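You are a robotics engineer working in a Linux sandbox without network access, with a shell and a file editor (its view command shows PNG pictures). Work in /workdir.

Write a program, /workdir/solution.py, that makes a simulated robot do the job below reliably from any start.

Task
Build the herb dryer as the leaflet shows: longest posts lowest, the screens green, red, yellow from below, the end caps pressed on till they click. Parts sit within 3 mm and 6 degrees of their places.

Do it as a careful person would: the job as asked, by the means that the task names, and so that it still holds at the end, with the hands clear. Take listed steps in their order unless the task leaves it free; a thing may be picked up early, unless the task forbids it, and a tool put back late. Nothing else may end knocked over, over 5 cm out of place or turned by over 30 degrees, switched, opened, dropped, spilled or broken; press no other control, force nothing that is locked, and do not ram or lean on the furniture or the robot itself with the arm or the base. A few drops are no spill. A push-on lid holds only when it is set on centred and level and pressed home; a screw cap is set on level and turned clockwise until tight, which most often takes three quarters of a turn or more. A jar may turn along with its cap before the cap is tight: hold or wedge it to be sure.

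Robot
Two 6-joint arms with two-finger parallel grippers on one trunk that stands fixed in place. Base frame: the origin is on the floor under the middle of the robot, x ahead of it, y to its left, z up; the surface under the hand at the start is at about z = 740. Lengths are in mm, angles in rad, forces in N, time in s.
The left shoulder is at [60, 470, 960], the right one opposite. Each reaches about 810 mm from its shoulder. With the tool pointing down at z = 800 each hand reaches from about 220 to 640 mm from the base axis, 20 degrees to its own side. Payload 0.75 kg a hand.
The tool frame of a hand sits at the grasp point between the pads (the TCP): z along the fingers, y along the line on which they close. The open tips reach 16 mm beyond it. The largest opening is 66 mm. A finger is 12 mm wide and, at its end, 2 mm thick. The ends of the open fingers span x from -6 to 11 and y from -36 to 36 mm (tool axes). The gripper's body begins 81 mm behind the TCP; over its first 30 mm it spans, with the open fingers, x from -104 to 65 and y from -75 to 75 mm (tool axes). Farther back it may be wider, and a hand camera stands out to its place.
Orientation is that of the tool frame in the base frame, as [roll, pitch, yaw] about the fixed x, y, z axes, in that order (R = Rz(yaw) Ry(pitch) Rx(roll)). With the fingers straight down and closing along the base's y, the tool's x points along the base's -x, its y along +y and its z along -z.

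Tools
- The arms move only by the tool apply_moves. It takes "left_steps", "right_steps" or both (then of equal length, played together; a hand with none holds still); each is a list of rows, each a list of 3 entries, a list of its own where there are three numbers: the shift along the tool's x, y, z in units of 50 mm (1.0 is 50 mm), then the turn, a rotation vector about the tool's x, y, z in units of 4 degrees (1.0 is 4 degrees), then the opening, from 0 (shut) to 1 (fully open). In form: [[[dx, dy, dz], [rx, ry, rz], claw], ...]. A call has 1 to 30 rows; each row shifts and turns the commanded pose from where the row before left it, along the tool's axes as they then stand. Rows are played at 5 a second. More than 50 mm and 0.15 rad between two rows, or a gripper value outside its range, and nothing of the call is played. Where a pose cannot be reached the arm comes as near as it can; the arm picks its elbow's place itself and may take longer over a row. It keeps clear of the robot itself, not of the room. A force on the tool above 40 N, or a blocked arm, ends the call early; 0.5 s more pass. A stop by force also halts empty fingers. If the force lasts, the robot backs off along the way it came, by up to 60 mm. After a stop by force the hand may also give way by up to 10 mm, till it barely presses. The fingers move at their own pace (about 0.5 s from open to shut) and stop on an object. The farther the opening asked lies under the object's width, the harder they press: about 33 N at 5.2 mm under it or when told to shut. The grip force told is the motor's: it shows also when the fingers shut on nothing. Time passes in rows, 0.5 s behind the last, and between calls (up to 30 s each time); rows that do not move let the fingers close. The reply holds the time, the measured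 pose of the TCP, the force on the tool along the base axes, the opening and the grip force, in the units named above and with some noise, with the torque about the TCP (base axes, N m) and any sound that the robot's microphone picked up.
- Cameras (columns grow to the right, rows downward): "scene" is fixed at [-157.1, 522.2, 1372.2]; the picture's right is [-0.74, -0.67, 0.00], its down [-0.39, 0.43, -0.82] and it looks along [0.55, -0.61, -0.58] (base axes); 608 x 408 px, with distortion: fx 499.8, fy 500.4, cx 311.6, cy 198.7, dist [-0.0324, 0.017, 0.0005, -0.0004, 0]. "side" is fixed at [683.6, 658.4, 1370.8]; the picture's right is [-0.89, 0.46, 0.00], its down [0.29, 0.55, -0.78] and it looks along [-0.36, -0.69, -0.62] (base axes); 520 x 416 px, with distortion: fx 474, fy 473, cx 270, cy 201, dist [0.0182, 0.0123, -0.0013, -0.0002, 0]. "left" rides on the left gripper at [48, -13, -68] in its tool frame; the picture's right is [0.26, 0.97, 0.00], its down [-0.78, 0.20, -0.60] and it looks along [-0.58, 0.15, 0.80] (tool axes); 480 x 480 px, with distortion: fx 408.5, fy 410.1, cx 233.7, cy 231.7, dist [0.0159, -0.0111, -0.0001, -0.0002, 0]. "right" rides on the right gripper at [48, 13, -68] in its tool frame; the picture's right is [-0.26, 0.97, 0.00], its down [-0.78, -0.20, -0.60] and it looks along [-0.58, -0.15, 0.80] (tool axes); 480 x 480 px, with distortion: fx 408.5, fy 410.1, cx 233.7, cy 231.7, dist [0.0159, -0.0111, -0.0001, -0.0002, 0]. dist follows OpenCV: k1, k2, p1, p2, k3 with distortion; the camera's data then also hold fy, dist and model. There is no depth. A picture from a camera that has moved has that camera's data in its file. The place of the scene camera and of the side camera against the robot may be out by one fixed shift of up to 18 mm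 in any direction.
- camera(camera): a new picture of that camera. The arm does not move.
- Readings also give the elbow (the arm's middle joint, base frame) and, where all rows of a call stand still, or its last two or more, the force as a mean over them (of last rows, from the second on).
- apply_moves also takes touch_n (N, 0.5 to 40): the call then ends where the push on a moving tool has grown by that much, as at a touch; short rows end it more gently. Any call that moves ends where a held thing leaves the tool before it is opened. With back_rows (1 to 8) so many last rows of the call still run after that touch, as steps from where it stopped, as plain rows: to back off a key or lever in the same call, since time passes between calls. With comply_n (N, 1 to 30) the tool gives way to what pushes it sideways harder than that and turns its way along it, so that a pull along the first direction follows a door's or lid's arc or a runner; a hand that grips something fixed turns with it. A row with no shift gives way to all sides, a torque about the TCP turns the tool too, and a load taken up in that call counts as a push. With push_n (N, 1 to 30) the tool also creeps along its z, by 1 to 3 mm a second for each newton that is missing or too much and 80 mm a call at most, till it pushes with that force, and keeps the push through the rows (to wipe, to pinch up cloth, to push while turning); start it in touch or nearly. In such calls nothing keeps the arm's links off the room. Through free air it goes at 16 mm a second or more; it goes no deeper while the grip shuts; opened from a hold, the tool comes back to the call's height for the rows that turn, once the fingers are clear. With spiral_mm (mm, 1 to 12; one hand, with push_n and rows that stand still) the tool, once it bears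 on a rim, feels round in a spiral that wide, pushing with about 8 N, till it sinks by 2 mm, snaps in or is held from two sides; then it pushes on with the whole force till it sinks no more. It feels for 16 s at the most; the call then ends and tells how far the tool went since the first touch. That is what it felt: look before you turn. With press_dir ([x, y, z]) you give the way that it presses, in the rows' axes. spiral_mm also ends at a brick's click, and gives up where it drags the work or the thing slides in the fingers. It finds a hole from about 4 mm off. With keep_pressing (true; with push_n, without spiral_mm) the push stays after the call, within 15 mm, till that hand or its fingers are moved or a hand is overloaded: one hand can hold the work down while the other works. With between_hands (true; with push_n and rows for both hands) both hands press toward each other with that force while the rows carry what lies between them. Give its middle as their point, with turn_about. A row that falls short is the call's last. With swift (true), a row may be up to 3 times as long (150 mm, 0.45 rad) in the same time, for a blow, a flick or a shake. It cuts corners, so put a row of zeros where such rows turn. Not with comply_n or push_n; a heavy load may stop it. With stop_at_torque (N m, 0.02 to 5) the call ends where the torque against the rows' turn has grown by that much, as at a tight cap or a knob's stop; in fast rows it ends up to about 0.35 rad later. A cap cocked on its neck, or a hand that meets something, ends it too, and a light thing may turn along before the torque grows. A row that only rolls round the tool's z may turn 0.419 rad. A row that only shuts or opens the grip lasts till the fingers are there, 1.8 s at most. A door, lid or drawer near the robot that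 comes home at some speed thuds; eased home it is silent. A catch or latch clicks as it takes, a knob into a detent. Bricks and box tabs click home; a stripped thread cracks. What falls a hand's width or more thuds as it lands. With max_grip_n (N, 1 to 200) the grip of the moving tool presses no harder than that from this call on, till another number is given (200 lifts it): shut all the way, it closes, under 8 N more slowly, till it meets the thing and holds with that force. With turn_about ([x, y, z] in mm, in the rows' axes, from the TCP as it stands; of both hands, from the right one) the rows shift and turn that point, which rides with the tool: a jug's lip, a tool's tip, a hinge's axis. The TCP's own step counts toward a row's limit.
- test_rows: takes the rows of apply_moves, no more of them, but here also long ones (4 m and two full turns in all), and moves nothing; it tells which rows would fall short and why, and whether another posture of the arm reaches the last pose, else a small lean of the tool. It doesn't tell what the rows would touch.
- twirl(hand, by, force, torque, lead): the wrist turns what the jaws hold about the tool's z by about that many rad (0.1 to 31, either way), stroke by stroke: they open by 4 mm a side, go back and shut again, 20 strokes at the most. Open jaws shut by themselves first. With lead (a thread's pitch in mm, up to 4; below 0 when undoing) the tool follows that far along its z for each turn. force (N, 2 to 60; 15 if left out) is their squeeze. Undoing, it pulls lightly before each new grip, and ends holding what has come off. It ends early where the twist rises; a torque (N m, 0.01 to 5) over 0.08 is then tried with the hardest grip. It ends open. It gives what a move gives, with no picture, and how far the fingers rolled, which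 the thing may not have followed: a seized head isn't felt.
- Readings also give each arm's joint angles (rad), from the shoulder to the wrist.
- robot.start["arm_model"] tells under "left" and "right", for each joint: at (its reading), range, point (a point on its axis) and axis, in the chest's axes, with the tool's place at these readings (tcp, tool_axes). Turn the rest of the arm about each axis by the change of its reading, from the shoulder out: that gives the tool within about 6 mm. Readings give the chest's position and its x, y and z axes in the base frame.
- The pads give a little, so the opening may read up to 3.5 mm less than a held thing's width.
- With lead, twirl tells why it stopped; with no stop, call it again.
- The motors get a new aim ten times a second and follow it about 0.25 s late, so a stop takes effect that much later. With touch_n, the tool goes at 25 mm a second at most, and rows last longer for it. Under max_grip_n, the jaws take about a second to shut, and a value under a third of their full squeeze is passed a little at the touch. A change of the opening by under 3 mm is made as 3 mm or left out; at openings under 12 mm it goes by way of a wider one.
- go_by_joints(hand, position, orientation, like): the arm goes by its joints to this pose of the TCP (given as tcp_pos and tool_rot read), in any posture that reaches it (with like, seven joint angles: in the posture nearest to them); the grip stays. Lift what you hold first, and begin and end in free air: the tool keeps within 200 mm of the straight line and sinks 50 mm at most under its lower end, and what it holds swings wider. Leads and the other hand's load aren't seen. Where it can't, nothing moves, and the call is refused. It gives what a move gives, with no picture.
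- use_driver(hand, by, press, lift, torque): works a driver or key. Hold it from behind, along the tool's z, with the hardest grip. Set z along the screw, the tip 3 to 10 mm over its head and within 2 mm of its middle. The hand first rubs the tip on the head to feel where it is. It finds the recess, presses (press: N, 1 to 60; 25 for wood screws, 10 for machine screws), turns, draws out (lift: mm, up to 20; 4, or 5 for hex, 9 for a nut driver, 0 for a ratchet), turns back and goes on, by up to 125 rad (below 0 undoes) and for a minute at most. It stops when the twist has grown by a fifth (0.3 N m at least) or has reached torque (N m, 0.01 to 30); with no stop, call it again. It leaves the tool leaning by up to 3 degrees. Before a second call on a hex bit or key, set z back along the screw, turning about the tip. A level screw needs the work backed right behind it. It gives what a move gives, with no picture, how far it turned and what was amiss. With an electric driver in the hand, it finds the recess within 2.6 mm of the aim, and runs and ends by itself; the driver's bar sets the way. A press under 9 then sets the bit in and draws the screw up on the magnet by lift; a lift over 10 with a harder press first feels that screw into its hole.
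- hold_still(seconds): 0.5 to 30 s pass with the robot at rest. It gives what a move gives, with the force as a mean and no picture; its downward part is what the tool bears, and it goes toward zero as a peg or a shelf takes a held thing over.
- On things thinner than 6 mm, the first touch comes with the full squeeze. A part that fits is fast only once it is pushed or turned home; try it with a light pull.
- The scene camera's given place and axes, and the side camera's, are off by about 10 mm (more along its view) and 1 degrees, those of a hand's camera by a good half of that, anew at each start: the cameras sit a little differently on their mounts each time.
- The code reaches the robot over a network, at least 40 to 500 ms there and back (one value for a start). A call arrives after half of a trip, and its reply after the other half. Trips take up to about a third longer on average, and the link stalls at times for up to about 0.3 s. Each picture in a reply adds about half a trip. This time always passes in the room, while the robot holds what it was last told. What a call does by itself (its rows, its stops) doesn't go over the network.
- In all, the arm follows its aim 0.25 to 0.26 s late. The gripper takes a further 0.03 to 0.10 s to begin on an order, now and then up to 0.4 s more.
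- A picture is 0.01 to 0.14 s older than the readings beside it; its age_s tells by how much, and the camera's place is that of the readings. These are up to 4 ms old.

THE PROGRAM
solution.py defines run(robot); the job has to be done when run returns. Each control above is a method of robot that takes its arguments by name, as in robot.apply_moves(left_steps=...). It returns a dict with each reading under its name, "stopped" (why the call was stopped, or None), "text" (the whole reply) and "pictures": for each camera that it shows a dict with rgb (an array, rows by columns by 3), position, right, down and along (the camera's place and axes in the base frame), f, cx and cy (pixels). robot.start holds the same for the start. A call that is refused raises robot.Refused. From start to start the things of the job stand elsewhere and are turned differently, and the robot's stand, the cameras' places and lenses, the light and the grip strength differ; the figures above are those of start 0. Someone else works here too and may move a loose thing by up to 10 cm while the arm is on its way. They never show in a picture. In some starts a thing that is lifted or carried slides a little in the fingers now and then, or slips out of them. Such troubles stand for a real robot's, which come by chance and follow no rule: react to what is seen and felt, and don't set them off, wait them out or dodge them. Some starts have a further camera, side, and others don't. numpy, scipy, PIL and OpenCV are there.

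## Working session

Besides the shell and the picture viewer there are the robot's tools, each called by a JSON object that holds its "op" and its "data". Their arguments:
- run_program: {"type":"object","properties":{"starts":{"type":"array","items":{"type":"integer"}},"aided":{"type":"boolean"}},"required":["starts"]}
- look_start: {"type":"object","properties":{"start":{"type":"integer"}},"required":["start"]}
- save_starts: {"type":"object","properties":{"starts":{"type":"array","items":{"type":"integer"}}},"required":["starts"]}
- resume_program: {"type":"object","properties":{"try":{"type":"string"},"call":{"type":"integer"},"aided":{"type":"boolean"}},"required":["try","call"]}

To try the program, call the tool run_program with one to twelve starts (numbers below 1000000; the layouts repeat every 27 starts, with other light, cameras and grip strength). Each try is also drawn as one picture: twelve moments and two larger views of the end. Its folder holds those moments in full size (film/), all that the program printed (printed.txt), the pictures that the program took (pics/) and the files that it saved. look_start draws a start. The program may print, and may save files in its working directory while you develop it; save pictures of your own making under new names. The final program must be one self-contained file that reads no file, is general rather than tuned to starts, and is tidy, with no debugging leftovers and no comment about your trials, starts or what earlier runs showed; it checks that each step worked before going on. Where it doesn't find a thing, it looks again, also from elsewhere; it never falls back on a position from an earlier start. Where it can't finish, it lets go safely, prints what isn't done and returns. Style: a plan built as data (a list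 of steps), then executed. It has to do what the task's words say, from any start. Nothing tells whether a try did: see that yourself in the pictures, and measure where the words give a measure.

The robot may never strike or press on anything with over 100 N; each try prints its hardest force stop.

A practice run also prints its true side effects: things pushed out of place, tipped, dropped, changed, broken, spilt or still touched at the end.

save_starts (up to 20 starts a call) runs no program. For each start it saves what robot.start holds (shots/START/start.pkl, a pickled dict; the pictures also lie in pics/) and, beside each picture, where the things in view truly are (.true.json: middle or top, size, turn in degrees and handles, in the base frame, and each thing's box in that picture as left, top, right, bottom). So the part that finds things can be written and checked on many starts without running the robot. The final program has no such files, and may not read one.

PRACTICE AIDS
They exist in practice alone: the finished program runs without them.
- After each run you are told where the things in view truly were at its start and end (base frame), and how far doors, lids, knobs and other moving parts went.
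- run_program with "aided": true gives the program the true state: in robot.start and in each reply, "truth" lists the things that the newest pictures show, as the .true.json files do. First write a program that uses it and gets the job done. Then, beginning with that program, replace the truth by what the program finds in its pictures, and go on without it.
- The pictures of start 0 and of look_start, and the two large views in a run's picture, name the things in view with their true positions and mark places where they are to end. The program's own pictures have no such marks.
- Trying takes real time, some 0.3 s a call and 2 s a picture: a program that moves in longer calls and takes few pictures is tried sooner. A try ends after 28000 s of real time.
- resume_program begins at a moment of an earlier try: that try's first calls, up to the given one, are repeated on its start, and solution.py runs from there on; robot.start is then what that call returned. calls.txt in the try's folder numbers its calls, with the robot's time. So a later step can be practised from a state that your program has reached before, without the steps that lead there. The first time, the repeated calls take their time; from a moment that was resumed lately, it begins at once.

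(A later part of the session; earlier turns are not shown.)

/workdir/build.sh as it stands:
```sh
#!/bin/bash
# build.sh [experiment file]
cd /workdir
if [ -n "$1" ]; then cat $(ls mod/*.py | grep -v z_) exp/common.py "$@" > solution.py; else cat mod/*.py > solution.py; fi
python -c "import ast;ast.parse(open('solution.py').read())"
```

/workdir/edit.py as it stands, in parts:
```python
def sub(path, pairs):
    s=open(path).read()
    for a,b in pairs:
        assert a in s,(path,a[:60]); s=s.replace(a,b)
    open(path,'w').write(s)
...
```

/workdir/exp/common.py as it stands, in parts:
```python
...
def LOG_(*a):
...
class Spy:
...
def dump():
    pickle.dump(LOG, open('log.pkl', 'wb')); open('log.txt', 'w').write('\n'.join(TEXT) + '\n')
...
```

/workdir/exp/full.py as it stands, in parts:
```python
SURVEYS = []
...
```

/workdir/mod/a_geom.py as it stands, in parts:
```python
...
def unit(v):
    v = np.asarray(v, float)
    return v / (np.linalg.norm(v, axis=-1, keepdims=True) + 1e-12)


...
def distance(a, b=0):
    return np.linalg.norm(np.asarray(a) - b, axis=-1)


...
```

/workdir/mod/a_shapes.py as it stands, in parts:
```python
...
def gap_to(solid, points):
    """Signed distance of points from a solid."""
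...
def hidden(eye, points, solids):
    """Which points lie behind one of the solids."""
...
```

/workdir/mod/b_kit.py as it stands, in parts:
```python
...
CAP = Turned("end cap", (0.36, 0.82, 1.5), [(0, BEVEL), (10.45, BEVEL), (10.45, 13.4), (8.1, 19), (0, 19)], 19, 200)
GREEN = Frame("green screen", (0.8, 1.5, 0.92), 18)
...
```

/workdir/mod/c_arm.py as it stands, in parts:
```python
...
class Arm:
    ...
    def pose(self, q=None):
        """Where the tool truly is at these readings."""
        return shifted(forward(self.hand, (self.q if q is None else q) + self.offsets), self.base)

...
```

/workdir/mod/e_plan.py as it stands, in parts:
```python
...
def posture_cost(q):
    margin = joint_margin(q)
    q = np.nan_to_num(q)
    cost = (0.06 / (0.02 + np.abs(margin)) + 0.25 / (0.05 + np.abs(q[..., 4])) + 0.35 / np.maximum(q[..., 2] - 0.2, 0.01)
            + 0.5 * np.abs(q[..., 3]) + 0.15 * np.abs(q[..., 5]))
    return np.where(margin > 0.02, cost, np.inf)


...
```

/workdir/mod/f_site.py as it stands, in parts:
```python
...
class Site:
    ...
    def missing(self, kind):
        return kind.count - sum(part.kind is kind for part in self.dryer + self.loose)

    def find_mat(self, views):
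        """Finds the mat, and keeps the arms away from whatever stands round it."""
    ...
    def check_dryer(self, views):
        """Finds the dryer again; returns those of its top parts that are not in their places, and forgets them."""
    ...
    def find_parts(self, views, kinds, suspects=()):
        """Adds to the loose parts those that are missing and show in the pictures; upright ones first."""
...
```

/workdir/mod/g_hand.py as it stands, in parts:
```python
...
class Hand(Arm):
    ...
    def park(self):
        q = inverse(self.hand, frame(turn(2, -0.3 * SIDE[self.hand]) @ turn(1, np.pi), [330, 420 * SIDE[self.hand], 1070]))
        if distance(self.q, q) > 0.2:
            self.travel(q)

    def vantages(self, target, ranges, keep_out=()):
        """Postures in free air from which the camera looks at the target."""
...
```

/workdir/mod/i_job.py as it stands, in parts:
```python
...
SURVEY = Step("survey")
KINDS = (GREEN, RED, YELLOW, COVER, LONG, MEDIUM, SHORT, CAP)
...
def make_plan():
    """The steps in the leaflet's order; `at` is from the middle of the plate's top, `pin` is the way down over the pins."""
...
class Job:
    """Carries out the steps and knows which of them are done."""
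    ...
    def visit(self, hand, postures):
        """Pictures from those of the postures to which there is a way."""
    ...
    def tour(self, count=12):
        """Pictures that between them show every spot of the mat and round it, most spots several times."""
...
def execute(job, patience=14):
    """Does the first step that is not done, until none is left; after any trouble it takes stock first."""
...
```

```bash
cd /workdir && cat mod/i_job.py mod/z_main.py exp/common.py exp/full.py; cat sv.py lib.py brief.sh edit.py
```

```text
# ---------------------------------------------------------------- the job

Step = namedtuple("Step", "action kind at pin", defaults=(None, None, None))
SURVEY = Step("survey")
KINDS = (GREEN, RED, YELLOW, COVER, LONG, MEDIUM, SHORT, CAP)
LOOKOUTS = [(480, 0), (480, -180), (480, 180), (620, 0), (340, 0)]


def make_plan():
    """The steps in the leaflet's order; `at` is from the middle of the plate's top, `pin` is the way down over the pins."""
    steps = [Step("find_plate"), Step("calibrate"), SURVEY, Step("gather")]
    corners, level = CORNERS[[0, 1, 2, 3], :2], 0.0
    for post_kind, screen in ((LONG, GREEN), (MEDIUM, RED), (SHORT, YELLOW)):
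        steps += [Step("fit", post_kind, (*corner, level), STUD_HEIGHT) for corner in corners]
        steps.append(Step("fit", screen, (0, 0, level + post_kind.seat), post_kind.height - post_kind.seat))
        level += post_kind.seat + screen.seat
    pin = SHORT.height - SHORT.seat - YELLOW.seat
    steps.append(Step("fit", COVER, (0, 0, level), pin))
    for corner in corners:
        at = (*corner, level + COVER.seat)
        steps += [Step("fit", CAP, at, pin - COVER.seat), Step("press", CAP, at)]
    return steps


class Job:
    """Carries out the steps and knows which of them are done."""

    def __init__(self, robot, steps):
        self.steps, self.finished, self.failures = steps, set(), dict.fromkeys(steps, 0)
        self.site, self.rng = Site(), np.random.default_rng(1)
        self.hands = left, right = [Hand(robot, hand, self.site) for hand in SIDE]
        left.other, right.other = right, left

    def place_of(self, step):
        return self.site.dryer[0].pose @ frame(p=step.at)

    def part_at(self, step):
        return next((part for part in self.site.dryer[1:]
                     if part.kind is step.kind and distance(part.pose[:3, 3], self.place_of(step)[:3, 3]) < 5), None)

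    def done(self, step):
        if step.kind is None:
            return step in self.finished
        part = self.part_at(step)
        return part is not None and (step.action != "press" or part.clicked)

    def do(self, step):
        getattr(self, step.action)(step)
        self.finished.add(step)

    def chooser(self, step):
        goals = {}
        for other in self.steps:
            if other.action == "fit" and not self.done(other):
                goals.setdefault(other.kind, []).append(self.place_of(other))
        return Chooser(self.hands, self.site, goals, self.rng, 1.5 * self.failures[step])

    def visit(self, hand, postures):
        """Pictures from those of the postures to which there is a way."""
        hand.other.park()
        hand.grip(FULL_OPENING)
        for q in postures:
            try:
                hand.travel(q)
            except NoWay:
                continue
            yield hand.eye.look()

    def overlook(self, hand, postures):
        """The highest and plainest of the postures."""
        cost = np.abs(postures[:, 3]) + np.abs(postures[:, 5]) - hand.pose(postures)[:, 2, 3] / 200
        return postures[np.argsort(cost + 0.5 * sum(self.failures.values()) * self.rng.random(len(cost)))[:1]]

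    def find_plate(self, step):
        """Looks for the base plate. Its first sighting, set level, is the datum for both arms."""
        for spot, hand in product(LOOKOUTS, self.hands):
            for view in self.visit(hand, self.overlook(hand, hand.vantages(np.r_[spot, PLATE_TOP], (330, 400)))):
                found = find_plate(view)
                if found is not None:
                    seen = view.pose @ found
                    level = rot(np.cross(seen[:3, 2], UP))
                    x, y, _ = view.pose[:3, 3] + level @ (seen - view.pose)[:3, 3]
                    self.site.dryer = [Part(PLATE, frame(turn(2, rotvec(level @ seen[:3, :3])[2]), (x, y, PLATE_TOP)))]
                    self.site.keep_out = [box((x + 190, -900, 0), (1500, 900, 950))]
                    LOG_('plate', hand.hand, spot, x, y, np.degrees(rotvec(self.site.dryer[0].pose[:3, :3])))
                    return
        raise Trouble("the base plate is not to be seen")

    def calibrate(self, step):
        """Each hand looks at the plate from postures that differ as much as possible."""
        plate, scale = self.site.dryer[0].pose, np.array([3, 2, 2, 1, 1, 1])
        for hand in self.hands:
            hand.other.park()
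            options = hand.vantages(plate[:3, 3], (190, 260, 330))
            postures, eye = list(self.overlook(hand, options)), hand.eye
            while 0 < len(postures) < 14:
                postures.append(options[distance(options[:, None] * scale, postures * scale).min(1).argmax()])
            for view in self.visit(hand, postures):
                if len(eye.of_fingers) < 3:
                    eye.sight_fingers(view)
                if eye.sight_plate(view, plate) and len(eye.of_plate) >= 8:
                    eye.drop_outliers()
                    if len(eye.of_plate) >= 8:
                        break
            eye.drop_outliers()
            if len(eye.of_plate) < 5 or not eye.of_fingers:
                raise Trouble("the %s camera does not see the plate and its fingers well enough" % hand.hand)

    def tour(self, count=12):
        """Pictures that between them show every spot of the mat and round it, most spots several times."""
        plate = self.site.dryer[0].pose
        points = apply(plate, np.c_[grid((240, 40), (440, 40)), np.zeros(13 * 23)])
        top = max(map(top_of, solids_of(self.site.dryer)))
        tower = moved_solids(plate, [box((-50, -75, 1), (50, 75, top - PLATE_TOP))])
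        options, gains = [], []
        for hand, target in product(self.hands, apply(plate, np.c_[grid((120, 120), (340, 170)), np.zeros(15)])):
            for q in hand.vantages(target, (330, 400))[self.rng.integers(7)::7]:
                camera = hand.pose(q) @ hand.eye.mount
                away = camera[:3, 3] - points
                options.append((hand, q))
                gains.append(hand.eye.would_show(camera, points, tower) * np.clip((650 - distance(away)) / 300, 0, 1)
                             * (unit(away)[:, 2] > 0.5))
        gains, shown, taken = np.array(gains), np.zeros(len(points)), []
        for _ in range(count):
            best = (gains @ 0.4 ** shown).argmax()
            taken.append(options[best])
            shown, gains[best] = shown + gains[best], 0
        taken.sort(key=lambda option: option[1][0])
        views = [view for hand in self.hands for view in self.visit(hand, [q for owner, q in taken if owner is hand])]
        self.hands[-1].park()
        return views

    def clear_hands(self, step=SURVEY):
        """Frees both hands of whatever they hold or touch, and parks them."""
        for hand in self.hands:
            hand.order("hold_still", seconds=0.5)
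            if hand.part and hand.width < hand.grasp.width - 6:
                self.site.loose.append(hand.part)
                hand.part = None
            if hand.gaps(hand.q[None], self.site.solids())[0] < 10:
                hand.rise()
        for hand in sorted(self.hands, key=lambda hand: hand.part is not None):
            if hand.part:
                move = self.chooser(step).put_down(hand)
                hand.set_down(move.pose, move.place)
            hand.park()

    def survey(self, step):
        """Takes stock: where the mat, the dryer and the loose parts are, and where there is room."""
        site = self.site
        self.clear_hands()
        site.unsure, suspects = True, []
        for attempt in range(3):
            views = self.tour()
            SURVEYS.append([(view.index, view.pose, view.free, view.grey) for view in views])
            if not site.mat:
                site.find_mat(views)
            if not attempt:
                suspects = site.check_dryer(views) + site.check_loose(views)
            site.find_parts(views, KINDS, suspects)
            if not any(map(site.missing, KINDS)):
                break
        site.find_room(views)
        site.unsure = False

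    def take(self, move):
        hand, part = move.hand, move.part
        LOG_('==', part.kind.name, hand.hand, 'cost', move.cost, part.middle, 'up', part.pose[:3, 2], 'to', move.pose[:3, 3], move.pose[:3, 2],
             'tilt %.0f' % np.degrees(np.arccos(-move.grasp.pose[2, 2])), move.grasp.pose[:3, 3], move.grasp.opening, move.pick, move.place)
        hand.other.park()
        hand.cap = part if part.kind is CAP else None
        hand.pick(part, move.grasp, move.pick)

    def gather(self, step):
        """Brings in the parts that could not be reached later on."""
        for _ in self.site.loose[:4]:
            move = self.chooser(step).fetch()
            if move is None:
                return
            self.take(move)
            move.hand.set_down(move.pose, move.place)

    def fit(self, step):
        """Sets a part on its pins and looks at the result; or makes a move that has to come before that."""
        move = self.chooser(step).next_move(step.kind)
        hand, part = move.hand, move.part
        self.take(move)
        if not np.allclose(move.pose, self.place_of(step)):
            hand.set_down(move.pose, move.place)
            return
        hand.seat(move.pose, step.pin, move.place)
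        hand.leave(self.site.dryer, move.pose)
        view, gripper = (hand.eye.look(), []) if part.kind.round else (hand.other.eye.look(), hand.body()[-3:])
        if not self.site.in_place(part, locate, view, gripper):
            raise Trouble("the %s does not sit in its place" % part.kind.name)

    def press(self, step):
        """Presses a cap home till it clicks."""
        move = self.chooser(step).press(self.part_at(step))
        LOG_('== press', move.hand.hand, move.cost, 'tilt %.0f' % np.degrees(np.arccos(-move.grasp.pose[2, 2])), move.pick)
        move.hand.other.park()
        move.hand.cap = move.part
        move.hand.press(move.part, move.pick)
        if not move.part.clicked:
            raise Trouble("an end cap did not click")


def execute(job, patience=14):
    """Does the first step that is not done, until none is left; after any trouble it takes stock first."""
    for _ in range(4 * len(job.steps)):
        step = next((step for step in job.steps if not job.done(step)), None)
        if step is None or job.failures[step] >= 5 or sum(job.failures.values()) >= patience:
            return
        try:
            job.do(step)
        except Trouble as trouble:
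            print("%s: %s" % (step.action, trouble))
            LOG_('TROUBLE', trouble)
            job.failures[step] += 1
            job.finished.discard(SURVEY)


def run(robot):
    job = Job(robot, make_plan())
    execute(job)
    job.clear_hands()


import pickle, traceback
np.set_printoptions(precision=1, suppress=True, linewidth=200)
LOG, TEXT, FITS = [], [], {}
def LOG_(*a):
    TEXT.append('%4d %6.1f ' % (len(LOG), next((r['time'] for _, _, r in LOG[::-1] if 'time' in r), 0)) + ' '.join('%.2f' % x if isinstance(x, (float, np.floating)) else str(x) for x in a))
class Spy:
    def __init__(s, robot): s.robot, s.start, s.Refused = robot, robot.start, robot.Refused
    def __getattr__(s, name):
        def call(**k):
            r = getattr(s.robot, name)(**k); LOG.append((name, k, r))
            extra = [l for l in r['text'].split('\n') if any(w in l.lower() for w in ('sound', 'click', 'thud', 'heard'))]
            if r['stopped'] or extra: LOG_('!!', name, r['stopped'], extra)
            return r
        return call
_align = View.align
def _spy_align(self, *a, **k):
    self.last = None; f = _align(self, *a, **k)
    if self.last is not None:
        FITS.setdefault(getattr(self, 'index', 0), []).append([np.float32(x) for x in self.last[:3]])
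    return f
View.align = _spy_align
def dump():
    pickle.dump(LOG, open('log.pkl', 'wb')); open('log.txt', 'w').write('\n'.join(TEXT) + '\n')
    pickle.dump(FITS, open('fits.pkl', 'wb'))
TRUE_KINDS = {k.name: k for k in (LONG, MEDIUM, SHORT)}
TRUE_KINDS.update({'green drying screen': GREEN, 'red drying screen': RED, 'yellow drying screen': YELLOW, 'muslin cover': COVER})
def true_things(robot):
    out = []
    for t in robot.start['truth']:
        if t['name'] not in TRUE_KINDS: continue
        k = TRUE_KINDS[t['name']]; c = np.array(t['centre'], float)
        if t['tilt'] > 45:
            R = turn(2, np.radians(t['yaw'])) @ turn(1, np.pi / 2); out.append([k, frame(R, c - R[:, 2] * k.height / 2)])
        else: out.append([k, frame(p=[c[0], c[1], t['foot_top_z'][0]])])
    off = [p for k, p in out if k is GREEN][0][:3, 3] - [360, 265, 760]
    for x, y in ((330, -118), (330, -66), (330, -14), (333, 141)): out.append([CAP, frame(p=off + [x, y, 752])])
    return out, off
def truth_near(reply, kind, p):
    c = [t for t in reply.get('truth', []) if TRUE_KINDS.get(t['name'], CAP) is kind]
    if not c: return None
    t = min(c, key=lambda t: distance(t['centre'], p)); return np.array(t['centre']) - p, t['tilt'], t['foot_top_z']
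SURVEYS = []
_look = Eye.look
def _spy_look(self):
    v = _look(self); v.index = len(LOG); return v
Eye.look = _spy_look
def run(robot):
    robot = Spy(robot); job = None
    try:
        job = Job(robot, make_plan()[:NSTEPS]); execute(job); job.clear_hands()
    except Exception as e:
        LOG_(traceback.format_exc()); print('EXC', repr(e)[:200])
    finally:
        print('done', sum(map(job.done, job.steps)), 'of', len(job.steps))
        dump(); pickle.dump((SURVEYS, job.site.dryer[0].pose if job.site.dryer else None, robot.start.get('truth'), {h.hand: (h.offsets, h.base, h.eye.mount) for h in job.hands}), open('survey.pkl', 'wb'))
NSTEPS = 99
from lib import *
import lib
NM={'long post':LONG,'medium post':MEDIUM,'short post':SHORT,'green drying screen':GREEN,'red drying screen':RED,'yellow drying screen':YELLOW,'muslin cover':COVER,'end cap':CAP}
_L={}
def logof(run):
    if run not in _L: _L.clear(); _L[run]=pickle.load(open(f'runs/{run}/log.pkl','rb'))
    return _L[run]
def survey(run,n=0):
    L=logof(run); S,plate,truth,cal=pickle.load(open(f'runs/{run}/survey.pkl','rb')); V=[]
    for i,pose,free,grey in S[n]:
        h,p=list(L[i-1][2]['pictures'].items())[0]; v=View(p); v.pose,v.free,v.grey,v.hand,v.index=pose,free,grey,h,i; V.append(v)
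    return V,plate,truth
def crops(V,p,r=45,n=6,size=150,part=None):
    out=[]
    for v in sorted(V,key=lambda v:distance(v.pose[:3,3],p)):
        px=v.project(np.array([p],float))
        if v.shows(px)[0] and len(out)<n:
            w=r*v.focal[0]/distance(v.pose[:3,3],p); s=size/(2*w); M=np.array([[s,0,size/2-s*px[0,0]],[0,s,size/2-s*px[0,1]]])
            im=cv2.warpAffine((255*(np.clip(v.image,0,255)[...,::-1]/255)**0.8).astype(np.uint8),M,(size,size),flags=cv2.INTER_CUBIC)
            if part is not None:
                T=inv(v.pose)@part.pose
                for u in v.pixels(apply(T,part.kind.outline(inv(T)[:3,3]).points)): cv2.circle(im,tuple(np.round(M@[*u,1]).astype(int).tolist()),0,(0,255,0),-1)
            out.append(im)
    return out+[np.zeros((size,size,3),np.uint8)]*(n-len(out))
# offline helpers
import glob,pickle,json,time,sys
for f in sorted(glob.glob('/workdir/mod/*.py')): exec(compile(open(f).read(),f,'exec'))
np.set_printoptions(precision=2,suppress=True,linewidth=200)
def drawfit(v,s=1.5,gamma=0.7,last=None):
    im=(255*(np.clip(v.image,0,255)[...,::-1]/255)**gamma).astype(np.uint8); im[~v.free]=(im[~v.free]*0.6+[60,0,0]).astype(np.uint8)
    im=cv2.resize(im,None,fx=s,fy=s,interpolation=cv2.INTER_CUBIC)
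    for l in (last or ([v.last] if hasattr(v,'last') else [])):
        for p,m,c in zip(*l[:3]): cv2.circle(im,tuple(np.round((p+.5)*s-.5).astype(int).tolist()),1,(0,255,0) if abs(m)<1 and c>2 else (0,0,255),-1)
    return im
def sheet(ims,cols,name='v/a.png'):
    h=max(i.shape[0] for i in ims); w=max(i.shape[1] for i in ims); M=np.zeros(((len(ims)+cols-1)//cols*h,cols*w,3),np.uint8)
    for k,i in enumerate(ims): M[k//cols*h:k//cols*h+i.shape[0],k%cols*w:k%cols*w+i.shape[1]]=i
    cv2.imwrite(name,M)
#!/bin/bash
# brief.sh logfile : the main lines of a log
grep -v "^ *[0-9]* *[0-9.]*  *\(load\|goal\|hover\|down\|seat\|seen\|at\|width\|pick\|end\|-\|+\|push\|touch\|set\|cal\) " "$1" | cut -c1-${2:-200}
def sub(path, pairs):
    s=open(path).read()
    for a,b in pairs:
        assert a in s,(path,a[:60]); s=s.replace(a,b)
    open(path,'w').write(s)
def cut(path,a,b,new):
    s=open(path).read(); i=s.index(a); j=s.index(b,i) if b else len(s)
    open(path,'w').write(s[:i]+new+s[j:])
```

```bash
cd /workdir && for s in 0 17; do echo "== $s"; grep -n "end cap\|press\|push\|touch\|!!\|TROUBLE" runs/013_start$s/log.txt | grep -v " [-+] end cap" | cut -c1-210 | head -60; done
```

```text
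== 0
306: 622  877.9 == end cap left cost 8.35 [321.5 -73.6 761.1] up [-0.  0.  1.] to [503.4  10.7 961. ] [0. 0. 1.] tilt 30 [-2.   0.  21.9] 38.90 [-1.1  0.8  1.4  0.   0.4  0.1] [-0.8  0.6  1.  -0.1  1.   0.4]
346: 694  961.0 == press left 10.07 tilt 30 [-0.8  0.6  0.9  0.   1.   0.2]
347: 699  967.7 touch [ 0.4 -0.2  0.4] [-3.4  2.8  3.4]
348: 700  968.8 !! apply_moves None ['heard: snap']
349: 700  968.8   push 6 [-0.4  0.4 -1.8] [ 7.8 -6.2 18. ] [-0.2  0.2  4.5  0.8 -1.  -0.2] [ 0.2  0.  -3.1 -0.6  0.7  0.2] True
350: 702  971.4 == end cap right cost 7.66 [324.8 -21.6 761.1] up [0. 0. 1.] to [ 494.1 -129.   961. ] [0. 0. 1.] tilt 20 [-0.1  0.  22.1] 38.90 [ 1.   0.7  1.6 -0.1  0.6  0.2] [ 0.7  0.6  1.  -0.1  1.3  0.4]
352: 708  985.0 TROUBLE the end cap is not where it was seen
354: 752 1039.4   gone end cap 0.30 126.12 [324.8 -21.6 761.1]
358: 752 1039.4 == end cap right cost 8.63 [338.9 134.9 760.9] up [-0.  0.  1.] to [ 494.1 -129.   961. ] [0. 0. 1.] tilt 30 [-2.   0.  21.9] 38.90 [ 1.1  1.1  0.8 -0.   0.7  0. ] [ 0.7  0.5  1.3 -0.2  1.   0.5
373: 784 1085.5 == press right 8.25 tilt 20 [ 0.7  0.6  1.   0.   1.3 -0. ]
374: 789 1091.9 touch [-1.   1.8 -0.7] [9.2 7.  4.1]
375: 790 1093.0   push 6 [-1.4 -1.  -0.2] [8.3 5.5 9.3] [ 0.2 -4.6  7.8 -1.   0.5  0.5] [-0.1  0.  -5.4  0.7 -0.3 -0.3] False
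376: 791 1094.0   push 10 [-2.6 -2.  -0.7] [4.1 2.1 8. ] [ 0.1 -4.4  7.  -1.2  9.9  0.6] [ -0.2   0.  -10.3   1.5  -7.2  -0.7] False
377: 792 1095.1   push 14 [-2.1 -3.  -0.9] [ 8.1  6.4 14.1] [ 0.3 -5.2  8.9 -7.9  8.6  1.7] [ -0.4   0.  -16.5   7.1 -13.3  -1.9] False
378: 793 1096.2   push 18 [-2.2 -2.9 -1. ] [ 3.8  3.  13.4] [-0.6 -6.9 12.4 -4.6  4.9  2.7] [  0.    0.  -25.2  10.3 -16.7  -3.8] False
379: 794 1097.2   push 22 [-2.2 -3.1 -1. ] [ 3.1  2.9 14.5] [-0.9 -7.3 13.1 -4.5  4.8  2.5] [  0.6   0.  -34.4  13.5 -20.1  -5.5] False
380: 795 1098.2   push 26 [-2.3 -2.9 -0.9] [-0.1 -0.3 13.5] [-2.  -7.  12.2 -0.1  5.5 -2.7] [  2.    0.  -42.9  13.5 -24.   -3.6] False
381: 796 1099.3   push 30 [-2.4 -3.1 -0.9] [-3.5 -4.  14.3] [-0.8 -6.5 11.  -4.   7.8  0.5] [  2.6   0.  -50.7  16.3 -29.4  -4. ] False
382: 797 1100.4 !! apply_moves None ['heard: snap']
383: 797 1100.4   push 34 [-1.7 -2.4 -1.4] [-2.4 -3.1 16.3] [-0.5 -0.8  2.7 -3.6 12.  -1.1] [  3.    0.  -52.5  18.8 -37.9  -3.2] True
384: 799 1103.3 == end cap left cost 7.76 [325.2  70.2 761. ] up [0. 0. 1.] to [411.6  16.9 961. ] [0. 0. 1.] tilt 10 [ 1.7  0.  22. ] 38.90 [-1.   0.6  1.7  0.   0.6  0.3] [-0.9  0.7  0.8  0.1  1.4  0. ]
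404: 837 1150.6 == press left 7.93 tilt 10 [-0.9  0.7  0.7  0.1  1.5  0. ]
405: 842 1157.1 touch [ 0.1 -0.9 -1.2] [ 4.  -3.4  0.2]
406: 843 1158.1   push 6 [-1.7  0.5 -0.6] [  8.8 -11.4   9.5] [-1.2 -5.8 11.9 -2.2 -3.7  0.8] [ 0.8  0.  -8.3  1.5  2.6 -0.5] False
407: 844 1159.2   push 10 [-2.9  1.5 -0.9] [-2.2  3.8  4.9] [-1.  -6.2 12.9 -5.1  3.1  1.4] [  1.6   0.  -17.4   5.1   0.4  -1.5] False
408: 845 1160.2   push 14 [-4.2  2.  -0.4] [-3.4  4.6  1.6] [-1.1 -3.   4.7 -8.8 16.4  0.5] [  2.3   0.  -20.6  11.2 -11.1  -1.9] False
409: 846 1161.3   push 18 [-2.2 -0.1 -0.9] [-1.   3.2 10.2] [-1.4 -3.3  8.5 -5.3 -1.3  0.9] [  3.3   0.  -26.6  15.  -10.1  -2.6] False
410: 847 1162.4   push 22 [-2.3  0.  -1. ] [ 4.1 -5.  14.5] [-1.5 -3.7  9.6 -5.3 -1.6  0.9] [  4.3   0.  -33.3  18.7  -9.   -3.2] False
411: 848 1163.5   push 26 [-3.2  1.5 -1.5] [-3.5  4.3  9.6] [-0.9 -3.4  9.6 -6.3  7.  -3. ] [  5.    0.  -40.   23.1 -13.9  -1.1] False
412: 849 1164.5   push 30 [-3.2  1.6 -1.7] [-7.6  8.2 10.9] [-0.3 -2.2  8.1 -8.1  9.1 -2.2] [  5.2   0.  -45.7  28.7 -20.3   0.5] False
413: 850 1165.6 !! apply_moves None ['heard: snap']
414: 850 1165.6   push 34 [-2.4  0.8 -2.2] [-6.   8.5 13.4] [ 0.2 -1.1  8.  -8.   3.7 -3.9] [  5.1   0.  -51.3  34.3 -22.9   3.2] True
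415: 852 1168.5 == end cap right cost 7.46 [ 318.  -125.8  760.8] up [0. 0. 1.] to [ 402.3 -122.8  961. ] [0. 0. 1.] tilt 10 [ 1.7  0.  22. ] 38.90 [ 0.9  0.5  1.8  0.1  0.6 -0.4] [ 0.8  0.4  1.2  0.   1.3 -0.1
435: 894 1218.3 == press right 5.71 tilt 0 [ 0.8  0.6  0.9  0.   1.7 -0.1]
436: 899 1224.8 touch [-0.3 -0.6 -2.3] [9.  8.9 3.9]
437: 900 1225.8   push 6 [-0.5 -0.3 -0.2] [8.7 8.9 8.4] [ 0.1 -5.8 10.6  0.3 -7.6  0.2] [-0.1  0.  -7.4 -0.2  5.4 -0.1] False
438: 901 1226.9   push 10 [-0.5 -0.3 -0.1] [4.1 4.2 6.8] [ 0.2 -5.8 10.3  0.3 -7.4  0.2] [ -0.2   0.  -14.6  -0.5  10.6  -0.3] False
439: 902 1228.0   push 14 [-0.5 -0.4 -0.2] [1.7 1.8 5. ] [ 0.  -5.8 10.6  0.3 -7.3  0.1] [ -0.2   0.  -22.   -0.7  15.7  -0.3] False
440: 903 1229.0   push 18 [-1.5 -1.2 -0.2] [-1.8 -1.9  4.2] [ 0.2 -6.1 11.3 -0.1 -1.7  0.2] [ -0.4   0.  -30.   -0.6  16.9  -0.4] False
441: 904 1230.0   push 22 [-1.6 -1.2 -0.2] [-0.6 -0.5  6.5] [ 0.3 -6.4 11.7 -0.1 -1.7  0.3] [ -0.6   0.  -38.2  -0.5  18.1  -0.6] False
442: 905 1231.1   push 26 [-1.3 -0.8 -0.3] [-5.3 -6.1  6.6] [ 0.4 -3.9  7.8 -0.1 -0.2  0.4] [ -0.9   0.  -43.6  -0.5  18.2  -0.9] False
443: 906 1232.1   push 30 [-0.6 -0.3 -0.3] [-6.7 -6.1  9.1] [ 0.6  3.7 -5.6 -0.4  8.8  0.5] [ -1.3   0.  -39.8  -0.1  12.1  -1.2] False
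444: 907 1233.2 !! apply_moves None ['heard: snap']
445: 907 1233.2   push 34 [-0.2  0.  -1.1] [-4.8 -5.4 13.4] [ 0.8  4.6 -4.  -1.3  5.2  0.6] [ -1.8   0.  -36.9   0.7   8.5  -1.6] True
== 17
253: 447  762.5 TROUBLE the medium post is not where it was seen
258: 490  830.6   gone end cap 0.62 124.55 [387.1 140.9 761.4]
429: 797 1362.7 == end cap right cost 10.93 [381.    4.1 759.1] up [ 0. -0. -1.] to [348.6  62.8 762.3] [0.5 0.9 0. ] tilt 145 [-10.    0.    0.8] 38.90 [ 1.2  0.9  1.2 -0.7  1.  -1.3] [ 1.1  0.8  1.7  0.2 -0.3
437: 825 1421.9 == end cap left cost 10.09 [354.4  71.7 762.3] up [0.5 0.9 0. ] to [565.4  32.6 961. ] [0. 0. 1.] tilt 50 [-5.4  0.  18.1] 38.90 [-0.7  0.8  1.6 -0.9  0.9 -1. ] [-0.8  0.6  1.2  0.4  0.5 -0.5]
439: 831 1439.9 TROUBLE the end cap is not where it was seen
442: 874 1503.5 == end cap left cost 11.59 [353.1  66.3 761.3] up [ 0.5  0.9 -0. ] to [565.4  32.6 961. ] [0. 0. 1.] tilt 50 [-5.4  0.  18.1] 38.90 [-0.7  0.8  1.6 -1.   0.9 -1.1] [-0.8  0.6  1.2  0.4  0.5 -0.5
444: 878 1518.9 TROUBLE the end cap is not where it was seen
447: 921 1583.5   gone end cap 0.59 110.33 [353.1  66.3 761.3]
461: 921 1583.5 == end cap left cost 12.29 [353.4  67.  760.6] up [0.4 0.9 0.1] to [565.4  32.6 961. ] [0. 0. 1.] tilt 50 [-7.3  0.  19.7] 38.90 [-0.7  0.7  1.6 -0.8  0.9 -1.4] [-0.8  0.6  1.1  0.6  0.7 -0.9]
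463: 925 1601.5 TROUBLE the end cap is not where it was seen
466: 968 1666.2   gone end cap 0.61 152.32 [353.4  67.  760.6]
476: 968 1666.2 == end cap left cost 10.50 [386.9 140.3 761. ] up [-0.  0.  1.] to [565.4  32.6 961. ] [0. 0. 1.] tilt 50 [-5.4  0.  20.6] 38.90 [-0.8  0.6  2.3 -0.2 -0.5  0.1] [-0.8  0.6  1.2  0.4  0.6 -0.5]
491:1000 1727.2 == press left 11.96 tilt 40 [-0.7  0.7  0.9  0.   0.9 -0.1]
492:1005 1735.1 touch [ 0.5 -0.6  1.2] [-2.5  1.7  1.9]
493:1006 1736.4   push 6 [-1.1  1.1 -0.8] [-6.7  5.6  8.6] [-0.2  0.8 -3.4  1.2 13.8  0.6] [ 0.1  0.   2.4 -0.8 -9.7 -0.4] False
494:1007 1737.8 !! apply_moves None ['heard: snap']
495:1007 1737.8   push 10 [-1.6  1.7 -2.1] [-4.5  4.1 12.6] [ 0.1  2.  -4.3  0.4 19.9  2.8] [  0.1   0.    5.4  -1.1 -23.6  -2.4] True
496:1009 1741.2 == end cap right cost 9.35 [352.5  65.9 762.1] up [-0.5 -0.9  0. ] to [ 566.3 -107.4  961. ] [0. 0. 1.] tilt 30 [-8.   0.  15.9] 38.90 [ 1.1  0.8  1.7  0.1 -0.5  0. ] [0.5 0.6 1.1 0.3 1.  2.6]
511:1041 1797.4 == press right 9.92 tilt 30 [ 0.6  0.6  1.  -0.   1.   0.2]
512:1046 1807.0 touch [ 0.2  0.1 -1.3] [10.9  7.6  3. ]
513:1047 1808.3   push 6 [-1.3 -3.6 -4.5] [7.6 3.2 4. ] [-1.  -0.9 11.5 -8.3  5.8  8.1] [ 0.7  0.  -8.   5.8 -4.  -5.7] False
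514:1048 1809.6   push 10 [-2.1 -4.3 -5.5] [5.8 2.2 4.4] [-3.2 -3.  17.2 -0.9  5.1 -0.8] [  2.9   0.  -20.1   6.4  -7.6  -5.1] False
515:1049 1810.9   push 14 [-3.4 -5.3 -6.4] [4.2 0.3 3.3] [-3.3 -2.5 16.1 -0.5 15.9  3.9] [  5.2   0.  -31.4   6.8 -18.7  -7.8] False
516:1050 1812.2   push 18 [-4.5 -5.  -6.7] [-4.7 -5.4  1.3] [-3.  -2.6 15.9  3.7 20.1 -5.7] [  7.3   0.  -42.5   4.2 -32.8  -3.9] False
517:1051 1813.5   push 22 [-4.1 -4.3 -7.2] [-3.7 -5.7  3.1] [-2.8  0.6 12.3  4.9 20.4 -6.1] [  9.2   0.  -51.1   0.8 -47.1   0.4] False
518:1052 1814.8   push 26 [-2.7 -2.9 -8. ] [-0.2 -3.5  6.6] [-1.9  4.5 10.4  3.2 12.   4.7] [ 10.5   0.  -58.4  -1.5 -55.5  -2.9] False
519:1053 1816.1   push 30 [ -7.9   4.8 -22.8] [-2.7 -1.1  0.3] [11.8 29.   9.6  9.5 14.   7.7] [  2.3   0.  -65.1  -8.1 -65.3  -8.3] False
520:1054 1817.3   push 34 [ -6.2   1.4 -28.8] [-1.6 -1.3  0.7] [ 5.1 37.4 11.1 11.4 16.8 -0.9] [ -1.3   0.  -72.9 -16.  -77.1  -7.6] False
521:1056 1820.9 TROUBLE an end cap did not click
550:1179 2007.6 == end cap right cost 8.84 [ 389.2 -118.7  760.2] up [-0.  0.  1.] to [ 566.3 -107.4  961. ] [0. 0. 1.] tilt 20 [-0.1  0.  22.1] 38.90 [ 0.8  0.5  1.9  0.2  0.4 -0.4] [ 0.6  0.7  0.8 -0.   1.3  
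565:1209 2055.7 TROUBLE the end cap does not sit in its place
583:1332 2239.1 == end cap right cost 8.75 [390.3 -65.9 760.6] up [0. 0. 1.] to [ 566.3 -107.4  961. ] [0. 0. 1.] tilt 30 [-2.   0.  21.9] 38.90 [ 0.9  0.6  1.8 -0.1  0.2  0.2] [ 0.7  0.6  1.1 -0.2  1.   0.4]
598:1364 2287.8 TROUBLE the end cap does not sit in its place
607:1487 2473.3 TROUBLE no end cap is to be seen
609:1611 2656.4 TROUBLE no end cap is to be seen
611:1733 2840.4 TROUBLE no end cap is to be seen
```

```bash
cd /workdir && cp -r mod old_mod_ctx4
python - <<'E'
from edit import *
sub('mod/i_job.py',[('''    def clear_hands(self, step=SURVEY):''','''    def close_looks(self, target, count):
        """Pictures of one spot from near by, from ways that differ as much as they can."""
        options = [(hand, q) for hand in self.hands for q in hand.vantages(target, (220, 260, 310, 370))]
        cameras = np.array([(hand.pose(q) @ hand.eye.mount)[:3, 3] for hand, q in options]).reshape(-1, 3)
        blockers = [solid for solid in self.site.blockers() if gap_to(solid, target[None])[0] > 15]
        ways = unit(cameras - target)
        costs = (distance(cameras, target) / 80 + 5 * np.abs(ways[:, 2] - 0.8) + 10 * hidden(target, cameras, blockers)
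                 + 0.3 * posture_cost(np.array([q for _, q in options]).reshape(-1, 6)) + self.rng.random(len(options)))
        taken = []
        for _ in options[:count]:
            best = costs.argmin()
            taken.append(options[best])
            costs += 4 * np.maximum(1 - distance(ways, ways[best]) / 0.7, 0)
        return self.visit_all(taken)

    def clear_hands(self, step=SURVEY):'''),
('''        taken.sort(key=lambda option: option[1][0])
        views = [view for hand in self.hands for view in self.visit(hand, [q for owner, q in taken if owner is hand])]
        self.hands[-1].park()
        return views
''','''        return self.visit_all(taken)
'''),
('''    def overlook(self, hand, postures):''','''    def visit_all(self, options):
        """Pictures from postures of either hand."""
        options, views = sorted(options, key=lambda option: option[1][0]), []
        for hand in self.hands:
            postures = [q for owner, q in options if owner is hand]
            views += self.visit(hand, postures) if postures else []
        return views

    def overlook(self, hand, postures):''')])
E
cat > exp/surv.py <<'E'
def run(robot):
    robot = Spy(robot); job = None; TARGETS = []
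    keep = lambda views: SURVEYS.append([(view.index, view.pose, view.free, view.grey) for view in views])
    try:
        job = Job(robot, make_plan()[:2]); execute(job)
        site = job.site; views = job.tour(); keep(views); site.find_mat(views); site.check_dryer(views)
        site.find_parts(views, KINDS)
        caps = [p.middle for p in site.loose if p.kind is CAP][:1]
        lying = [p.middle for p in site.loose if not p.upright and p.kind is not CAP]
        true = [np.array(t['centre'], float) for t in robot.start['truth'] if t['tilt'] > 45 and 'post' in t['name']]
        green = [p for p in site.loose if p.kind is GREEN]; tg = [t for t in robot.start['truth'] if 'green' in t['name']]
        off = (green[0].middle - tg[0]['centre']) * [1, 1, 0] if green and tg else 0
        TARGETS = [t + off for t in true]
        TARGETS += [p for p in lying if all(distance(p, t) > 30 for t in TARGETS)] + caps
        for t in TARGETS: keep(job.close_looks(t, 2))
        keep(job.tour())
        job.clear_hands()
    except Exception as e:
        LOG_(traceback.format_exc()); print('EXC', repr(e)[:200])
    finally:
        print('missing', [k.name for k in KINDS if job.site.missing(k)])
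        dump(); pickle.dump((SURVEYS, job.site.dryer[0].pose if job.site.dryer else None, robot.start.get('truth'), {h.hand: (h.offsets, h.base, h.eye.mount) for h in job.hands}), open('survey.pkl', 'wb'))
        pickle.dump(TARGETS, open('targets.pkl', 'wb'))
E
./build.sh exp/surv.py; sed -n 1,80p mock.py; df -h /workdir | tail -1; du -sh runs
```

```text
"""Offline stand-in for the robot (smoke tests): python mock.py START [solution.py]"""
import sys, os, json, pickle, time, glob
exec(''.join(open(f'/workdir/mod/{f}.py').read() for f in ('a_geom', 'a_shapes', 'b_kit')))
NAMES = {'long post': (LONG, (150, 85, 45)), 'medium post': (MEDIUM, (200, 170, 125)), 'short post': (SHORT, (60, 38, 28)), 'green drying screen': (GREEN, (60, 150, 75)),
         'red drying screen': (RED, (170, 40, 45)), 'yellow drying screen': (YELLOW, (215, 170, 40)), 'muslin cover': (COVER, (215, 213, 205)), 'end cap': (CAP, (45, 100, 190))}
NAMES = {n: (k, tuple(np.minimum(k.colour * 95, 255))) for n, (k, c) in NAMES.items()}
def layout(st):
    out = []
    for t in json.load(open(f'/workdir/shots/{st % 27}/pics/000_scene.true.json'))['things']:
        if t['name'] == 'end cap': continue
        k = NAMES[t['name']][0]; c = np.array(t['centre'], float)
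        if t['tilt'] > 45:
            R = turn(2, (np.radians(t["yaw"]) + np.pi) % np.pi - np.pi / 2) @ turn(1, np.pi / 2); c[2] = 750; out.append([t['name'], frame(R, c - R[:, 2] * k.height / 2)])
        else: out.append([t['name'], frame(p=[c[0], c[1], t['foot_top_z'][0]])])
    off = [p for k, p in out if k.startswith('green')][0][:3, 3] - [360, 265, 760]
    return out + [['end cap', frame(p=off + [x, y, 752])] for x, y in ((330, -118), (330, -66), (330, -14), (333, 141))], off
def render(T, pic, solids):
    n = 480; f, cx, cy = pic['f'], pic['cx'], pic['cy']; fy = pic['fy']
    u, v = np.meshgrid(np.arange(n, dtype=np.float32), np.arange(n, dtype=np.float32)); D = np.dstack([(u - cx) / f, (v - cy) / fy, np.ones_like(u)])
    Z = np.full((n, n), 1e9, np.float32); im = np.full((n, n, 3), 40, np.float32); sg = np.array(list(product((1, -1), repeat=3)))
    for s, col in solids:
        M = inv(s.pose) @ T; c = apply(inv(M), sg * s.half)
        if (c[:, 2] < 5).all(): continue
        if (c[:, 2] > 5).all():
            p = c[:, :2] / c[:, 2:] * [f, fy] + [cx, cy]; lo = np.clip(p.min(0), 0, n).astype(int); hi = np.clip(p.max(0) + 2, 0, n).astype(int)
        else: lo, hi = (0, 0), (n, n)
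        w = np.s_[lo[1]:hi[1], lo[0]:hi[0]]
        if D[w].size == 0: continue
        r = D[w] @ M[:3, :3].T.astype(np.float32) + 1e-9; o = M[:3, 3].astype(np.float32); h = s.half.astype(np.float32)
        a, b = (-h - o) / r, (h - o) / r; en, le = np.minimum(a, b), np.maximum(a, b)
        if s.round:
            sq = (r[..., :2] ** 2).sum(-1); m = -(r[..., :2] @ o[:2]) / sq; sp = np.sqrt(np.maximum(m ** 2 - (o[:2] @ o[:2] - h[0] ** 2) / sq, 0))
            en[..., :2], le[..., :2] = (m - sp)[..., None], (m + sp)[..., None]
        t = en.max(-1); hit = (t < le.min(-1)) & (t > 0) & (t < Z[w])
        if not hit.any(): continue
        ax = en[hit].argmax(-1); N = -np.eye(3)[ax] * np.sign(r[hit])
        if s.round: P = o + r[hit] * t[hit][:, None]; N = np.where((ax < 2)[:, None], P * [1, 1, 0] / h[0], N)
        Z[w][hit] = t[hit]; im[w][hit] = np.outer(0.62 + 0.33 * (N @ s.pose[:3, :3].T) @ unit([-.35, .25, 1]), col)
    return np.clip(cv2.GaussianBlur(im, (0, 0), 0.6) + np.random.normal(0, 1.5, im.shape), 0, 255).astype(np.uint8)
class Robot:
    class Refused(Exception): pass
    LAG = np.array([[-2, 7, -3, -3, -1, -3], [3, 52, 13, 3, 6, 3]]) / 1000
    def __init__(s, st):
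        s.rng = np.random.default_rng(st); s0 = pickle.load(open(f'/workdir/shots/{st % 27}/start.pkl', 'rb')); s.things, s.off = layout(st); s.t = 0; s.calls = 0; s.pics = 0
        s.q = {h: np.delete(s0[h + '_joint angles'], 2) * READING_SIGNS[h] for h in SIDE}; s.aim = dict(s.q); s.T = {h: forward(h, s.q[h]) for h in SIDE}
        s.err = {h: s.rng.normal(size=6) * [.005, .004, .004, .03, .03, .03] for h in SIDE}; s.width = {h: 66. for h in SIDE}; s.held = {h: None for h in SIDE}
        s.pic = {h: {k: v for k, v in s0['pictures'][h].items() if k not in ('dist', 'rgb')} for h in SIDE}
        s.mount = {h: inv(frame(Rotation.from_euler('xyz', s0[h + '_tool_rot']).as_matrix(), s0[h + '_tcp_pos'])) @ frame(Rotation.from_matrix(np.c_[p['right'], p['down'], p['along']]).as_matrix(), p['position']) for h, p in s.pic.items()}
        o = s.off; s.plate = frame(p=o + [460, -40, 772])
        s.fixed = [(box((200, -900, 700), (1000, 900, 740)), (190, 140, 90)), (box(o + [264, -440, 740], o + [604, 360, 752]), (115, 135, 150)), (box(o + [700, -200, 740], o + [900, 200, 950]), (200, 200, 195))]
        s.fixed += [(x, (190, 150, 50) if x.round else (95, 95, 95)) for x in moved_solids(s.plate, PLATE.solids)]
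        s.start = s.reply(); s.start['pictures'] = {h: s.camera(h)['pictures'][h] for h in SIDE}; s.hits = {}
    def true(s, h): return forward(h, s.q[h] + s.err[h])
    def truth(s):
        out = []
        for n, T in s.things:
            k = NAMES[n][0]; tilt = np.degrees(np.arccos(np.clip(T[2, 2], -1, 1)))
            out.append(dict(name=n, centre=apply(T, k.height / 2 * UP).tolist(), tilt=round(tilt), yaw=np.degrees(np.arctan2(T[1, 2], T[0, 2])), foot_top_z=[T[2, 3], T[2, 3] + k.height]))
        return out
    def reply(s, text=''):
        r = dict(time=s.t, stopped=None, text=text, pictures={}, truth=s.truth()); s.calls += 1
        for h in SIDE:
            T = forward(h, s.q[h]); r.update({h + '_tcp_pos': T[:3, 3].round(1).tolist(), h + '_tool_rot': Rotation.from_matrix(T[:3, :3]).as_euler('xyz').round(3).tolist(), h + '_contact_force': [0, 0, 0],
                h + '_grip_width': s.width[h], h + '_grip_force': 0, h + '_joint angles': np.insert(s.q[h] * READING_SIGNS[h], 2, 0).round(3).tolist()})
        return r
    def camera(s, camera):
        h = camera; s.pics += 1; solids = s.fixed + [(x, NAMES[n][1]) for n, T in s.things for x in moved_solids(T, NAMES[n][0].solids)]
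        solids += [(cylinder(4.5, k.seat - 1, k.seat + .05, c)._replace(pose=T @ cylinder(4.5, k.seat - 1, k.seat + .05, c).pose), (20, 20, 20)) for n, T in s.things for k in [NAMES[n][0]] if not k.round for c in CORNERS]
        C = forward(h, s.q[h]) @ s.mount[h]; p = dict(s.pic[h], position=C[:3, 3], right=C[:3, 0], down=C[:3, 1], along=C[:3, 2])
        p['rgb'] = render(s.true(h) @ s.mount[h], p, solids); return dict(stopped=None, text='taken', pictures={h: p}, truth=s.truth())
    def step(s, h, aim):
        s.aim[h] = aim; a = aim + s.rng.normal(size=6) * .0007; s.q[h] = np.clip(s.q[h], a + s.LAG[0], a + s.LAG[1]); T = s.true(h)
        if s.held[h]: s.held[h][0][1] = T @ s.held[h][1]
        B, op = gripper_balls(h); P = apply(T, B[:, :3] + np.outer(op, [0, s.width[h], 0])); mine = s.held[h] and s.held[h][0]
        for n, sol in [('fixed', [x for x, c in s.fixed])] + [(t[0], moved_solids(t[1], NAMES[t[0]][0].solids)) for t in s.things if t is not mine and distance(t[1][:3, 3], T[:3, 3]) < 300]:
            g = min((gap_to(x, P) - B[:, 3]).min() for x in sol)
            if g < -1.2: s.hits[s.calls, n] = round(g, 1)
    def apply_moves(s, left_steps=None, right_steps=None, **k):
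        text = 'sound: click' if k.get('push_n') else ''
        for h, rows in (('left', left_steps), ('right', right_steps)):
/dev/vda        252G  4.7G   77G   6% /
2.6G	runs
```

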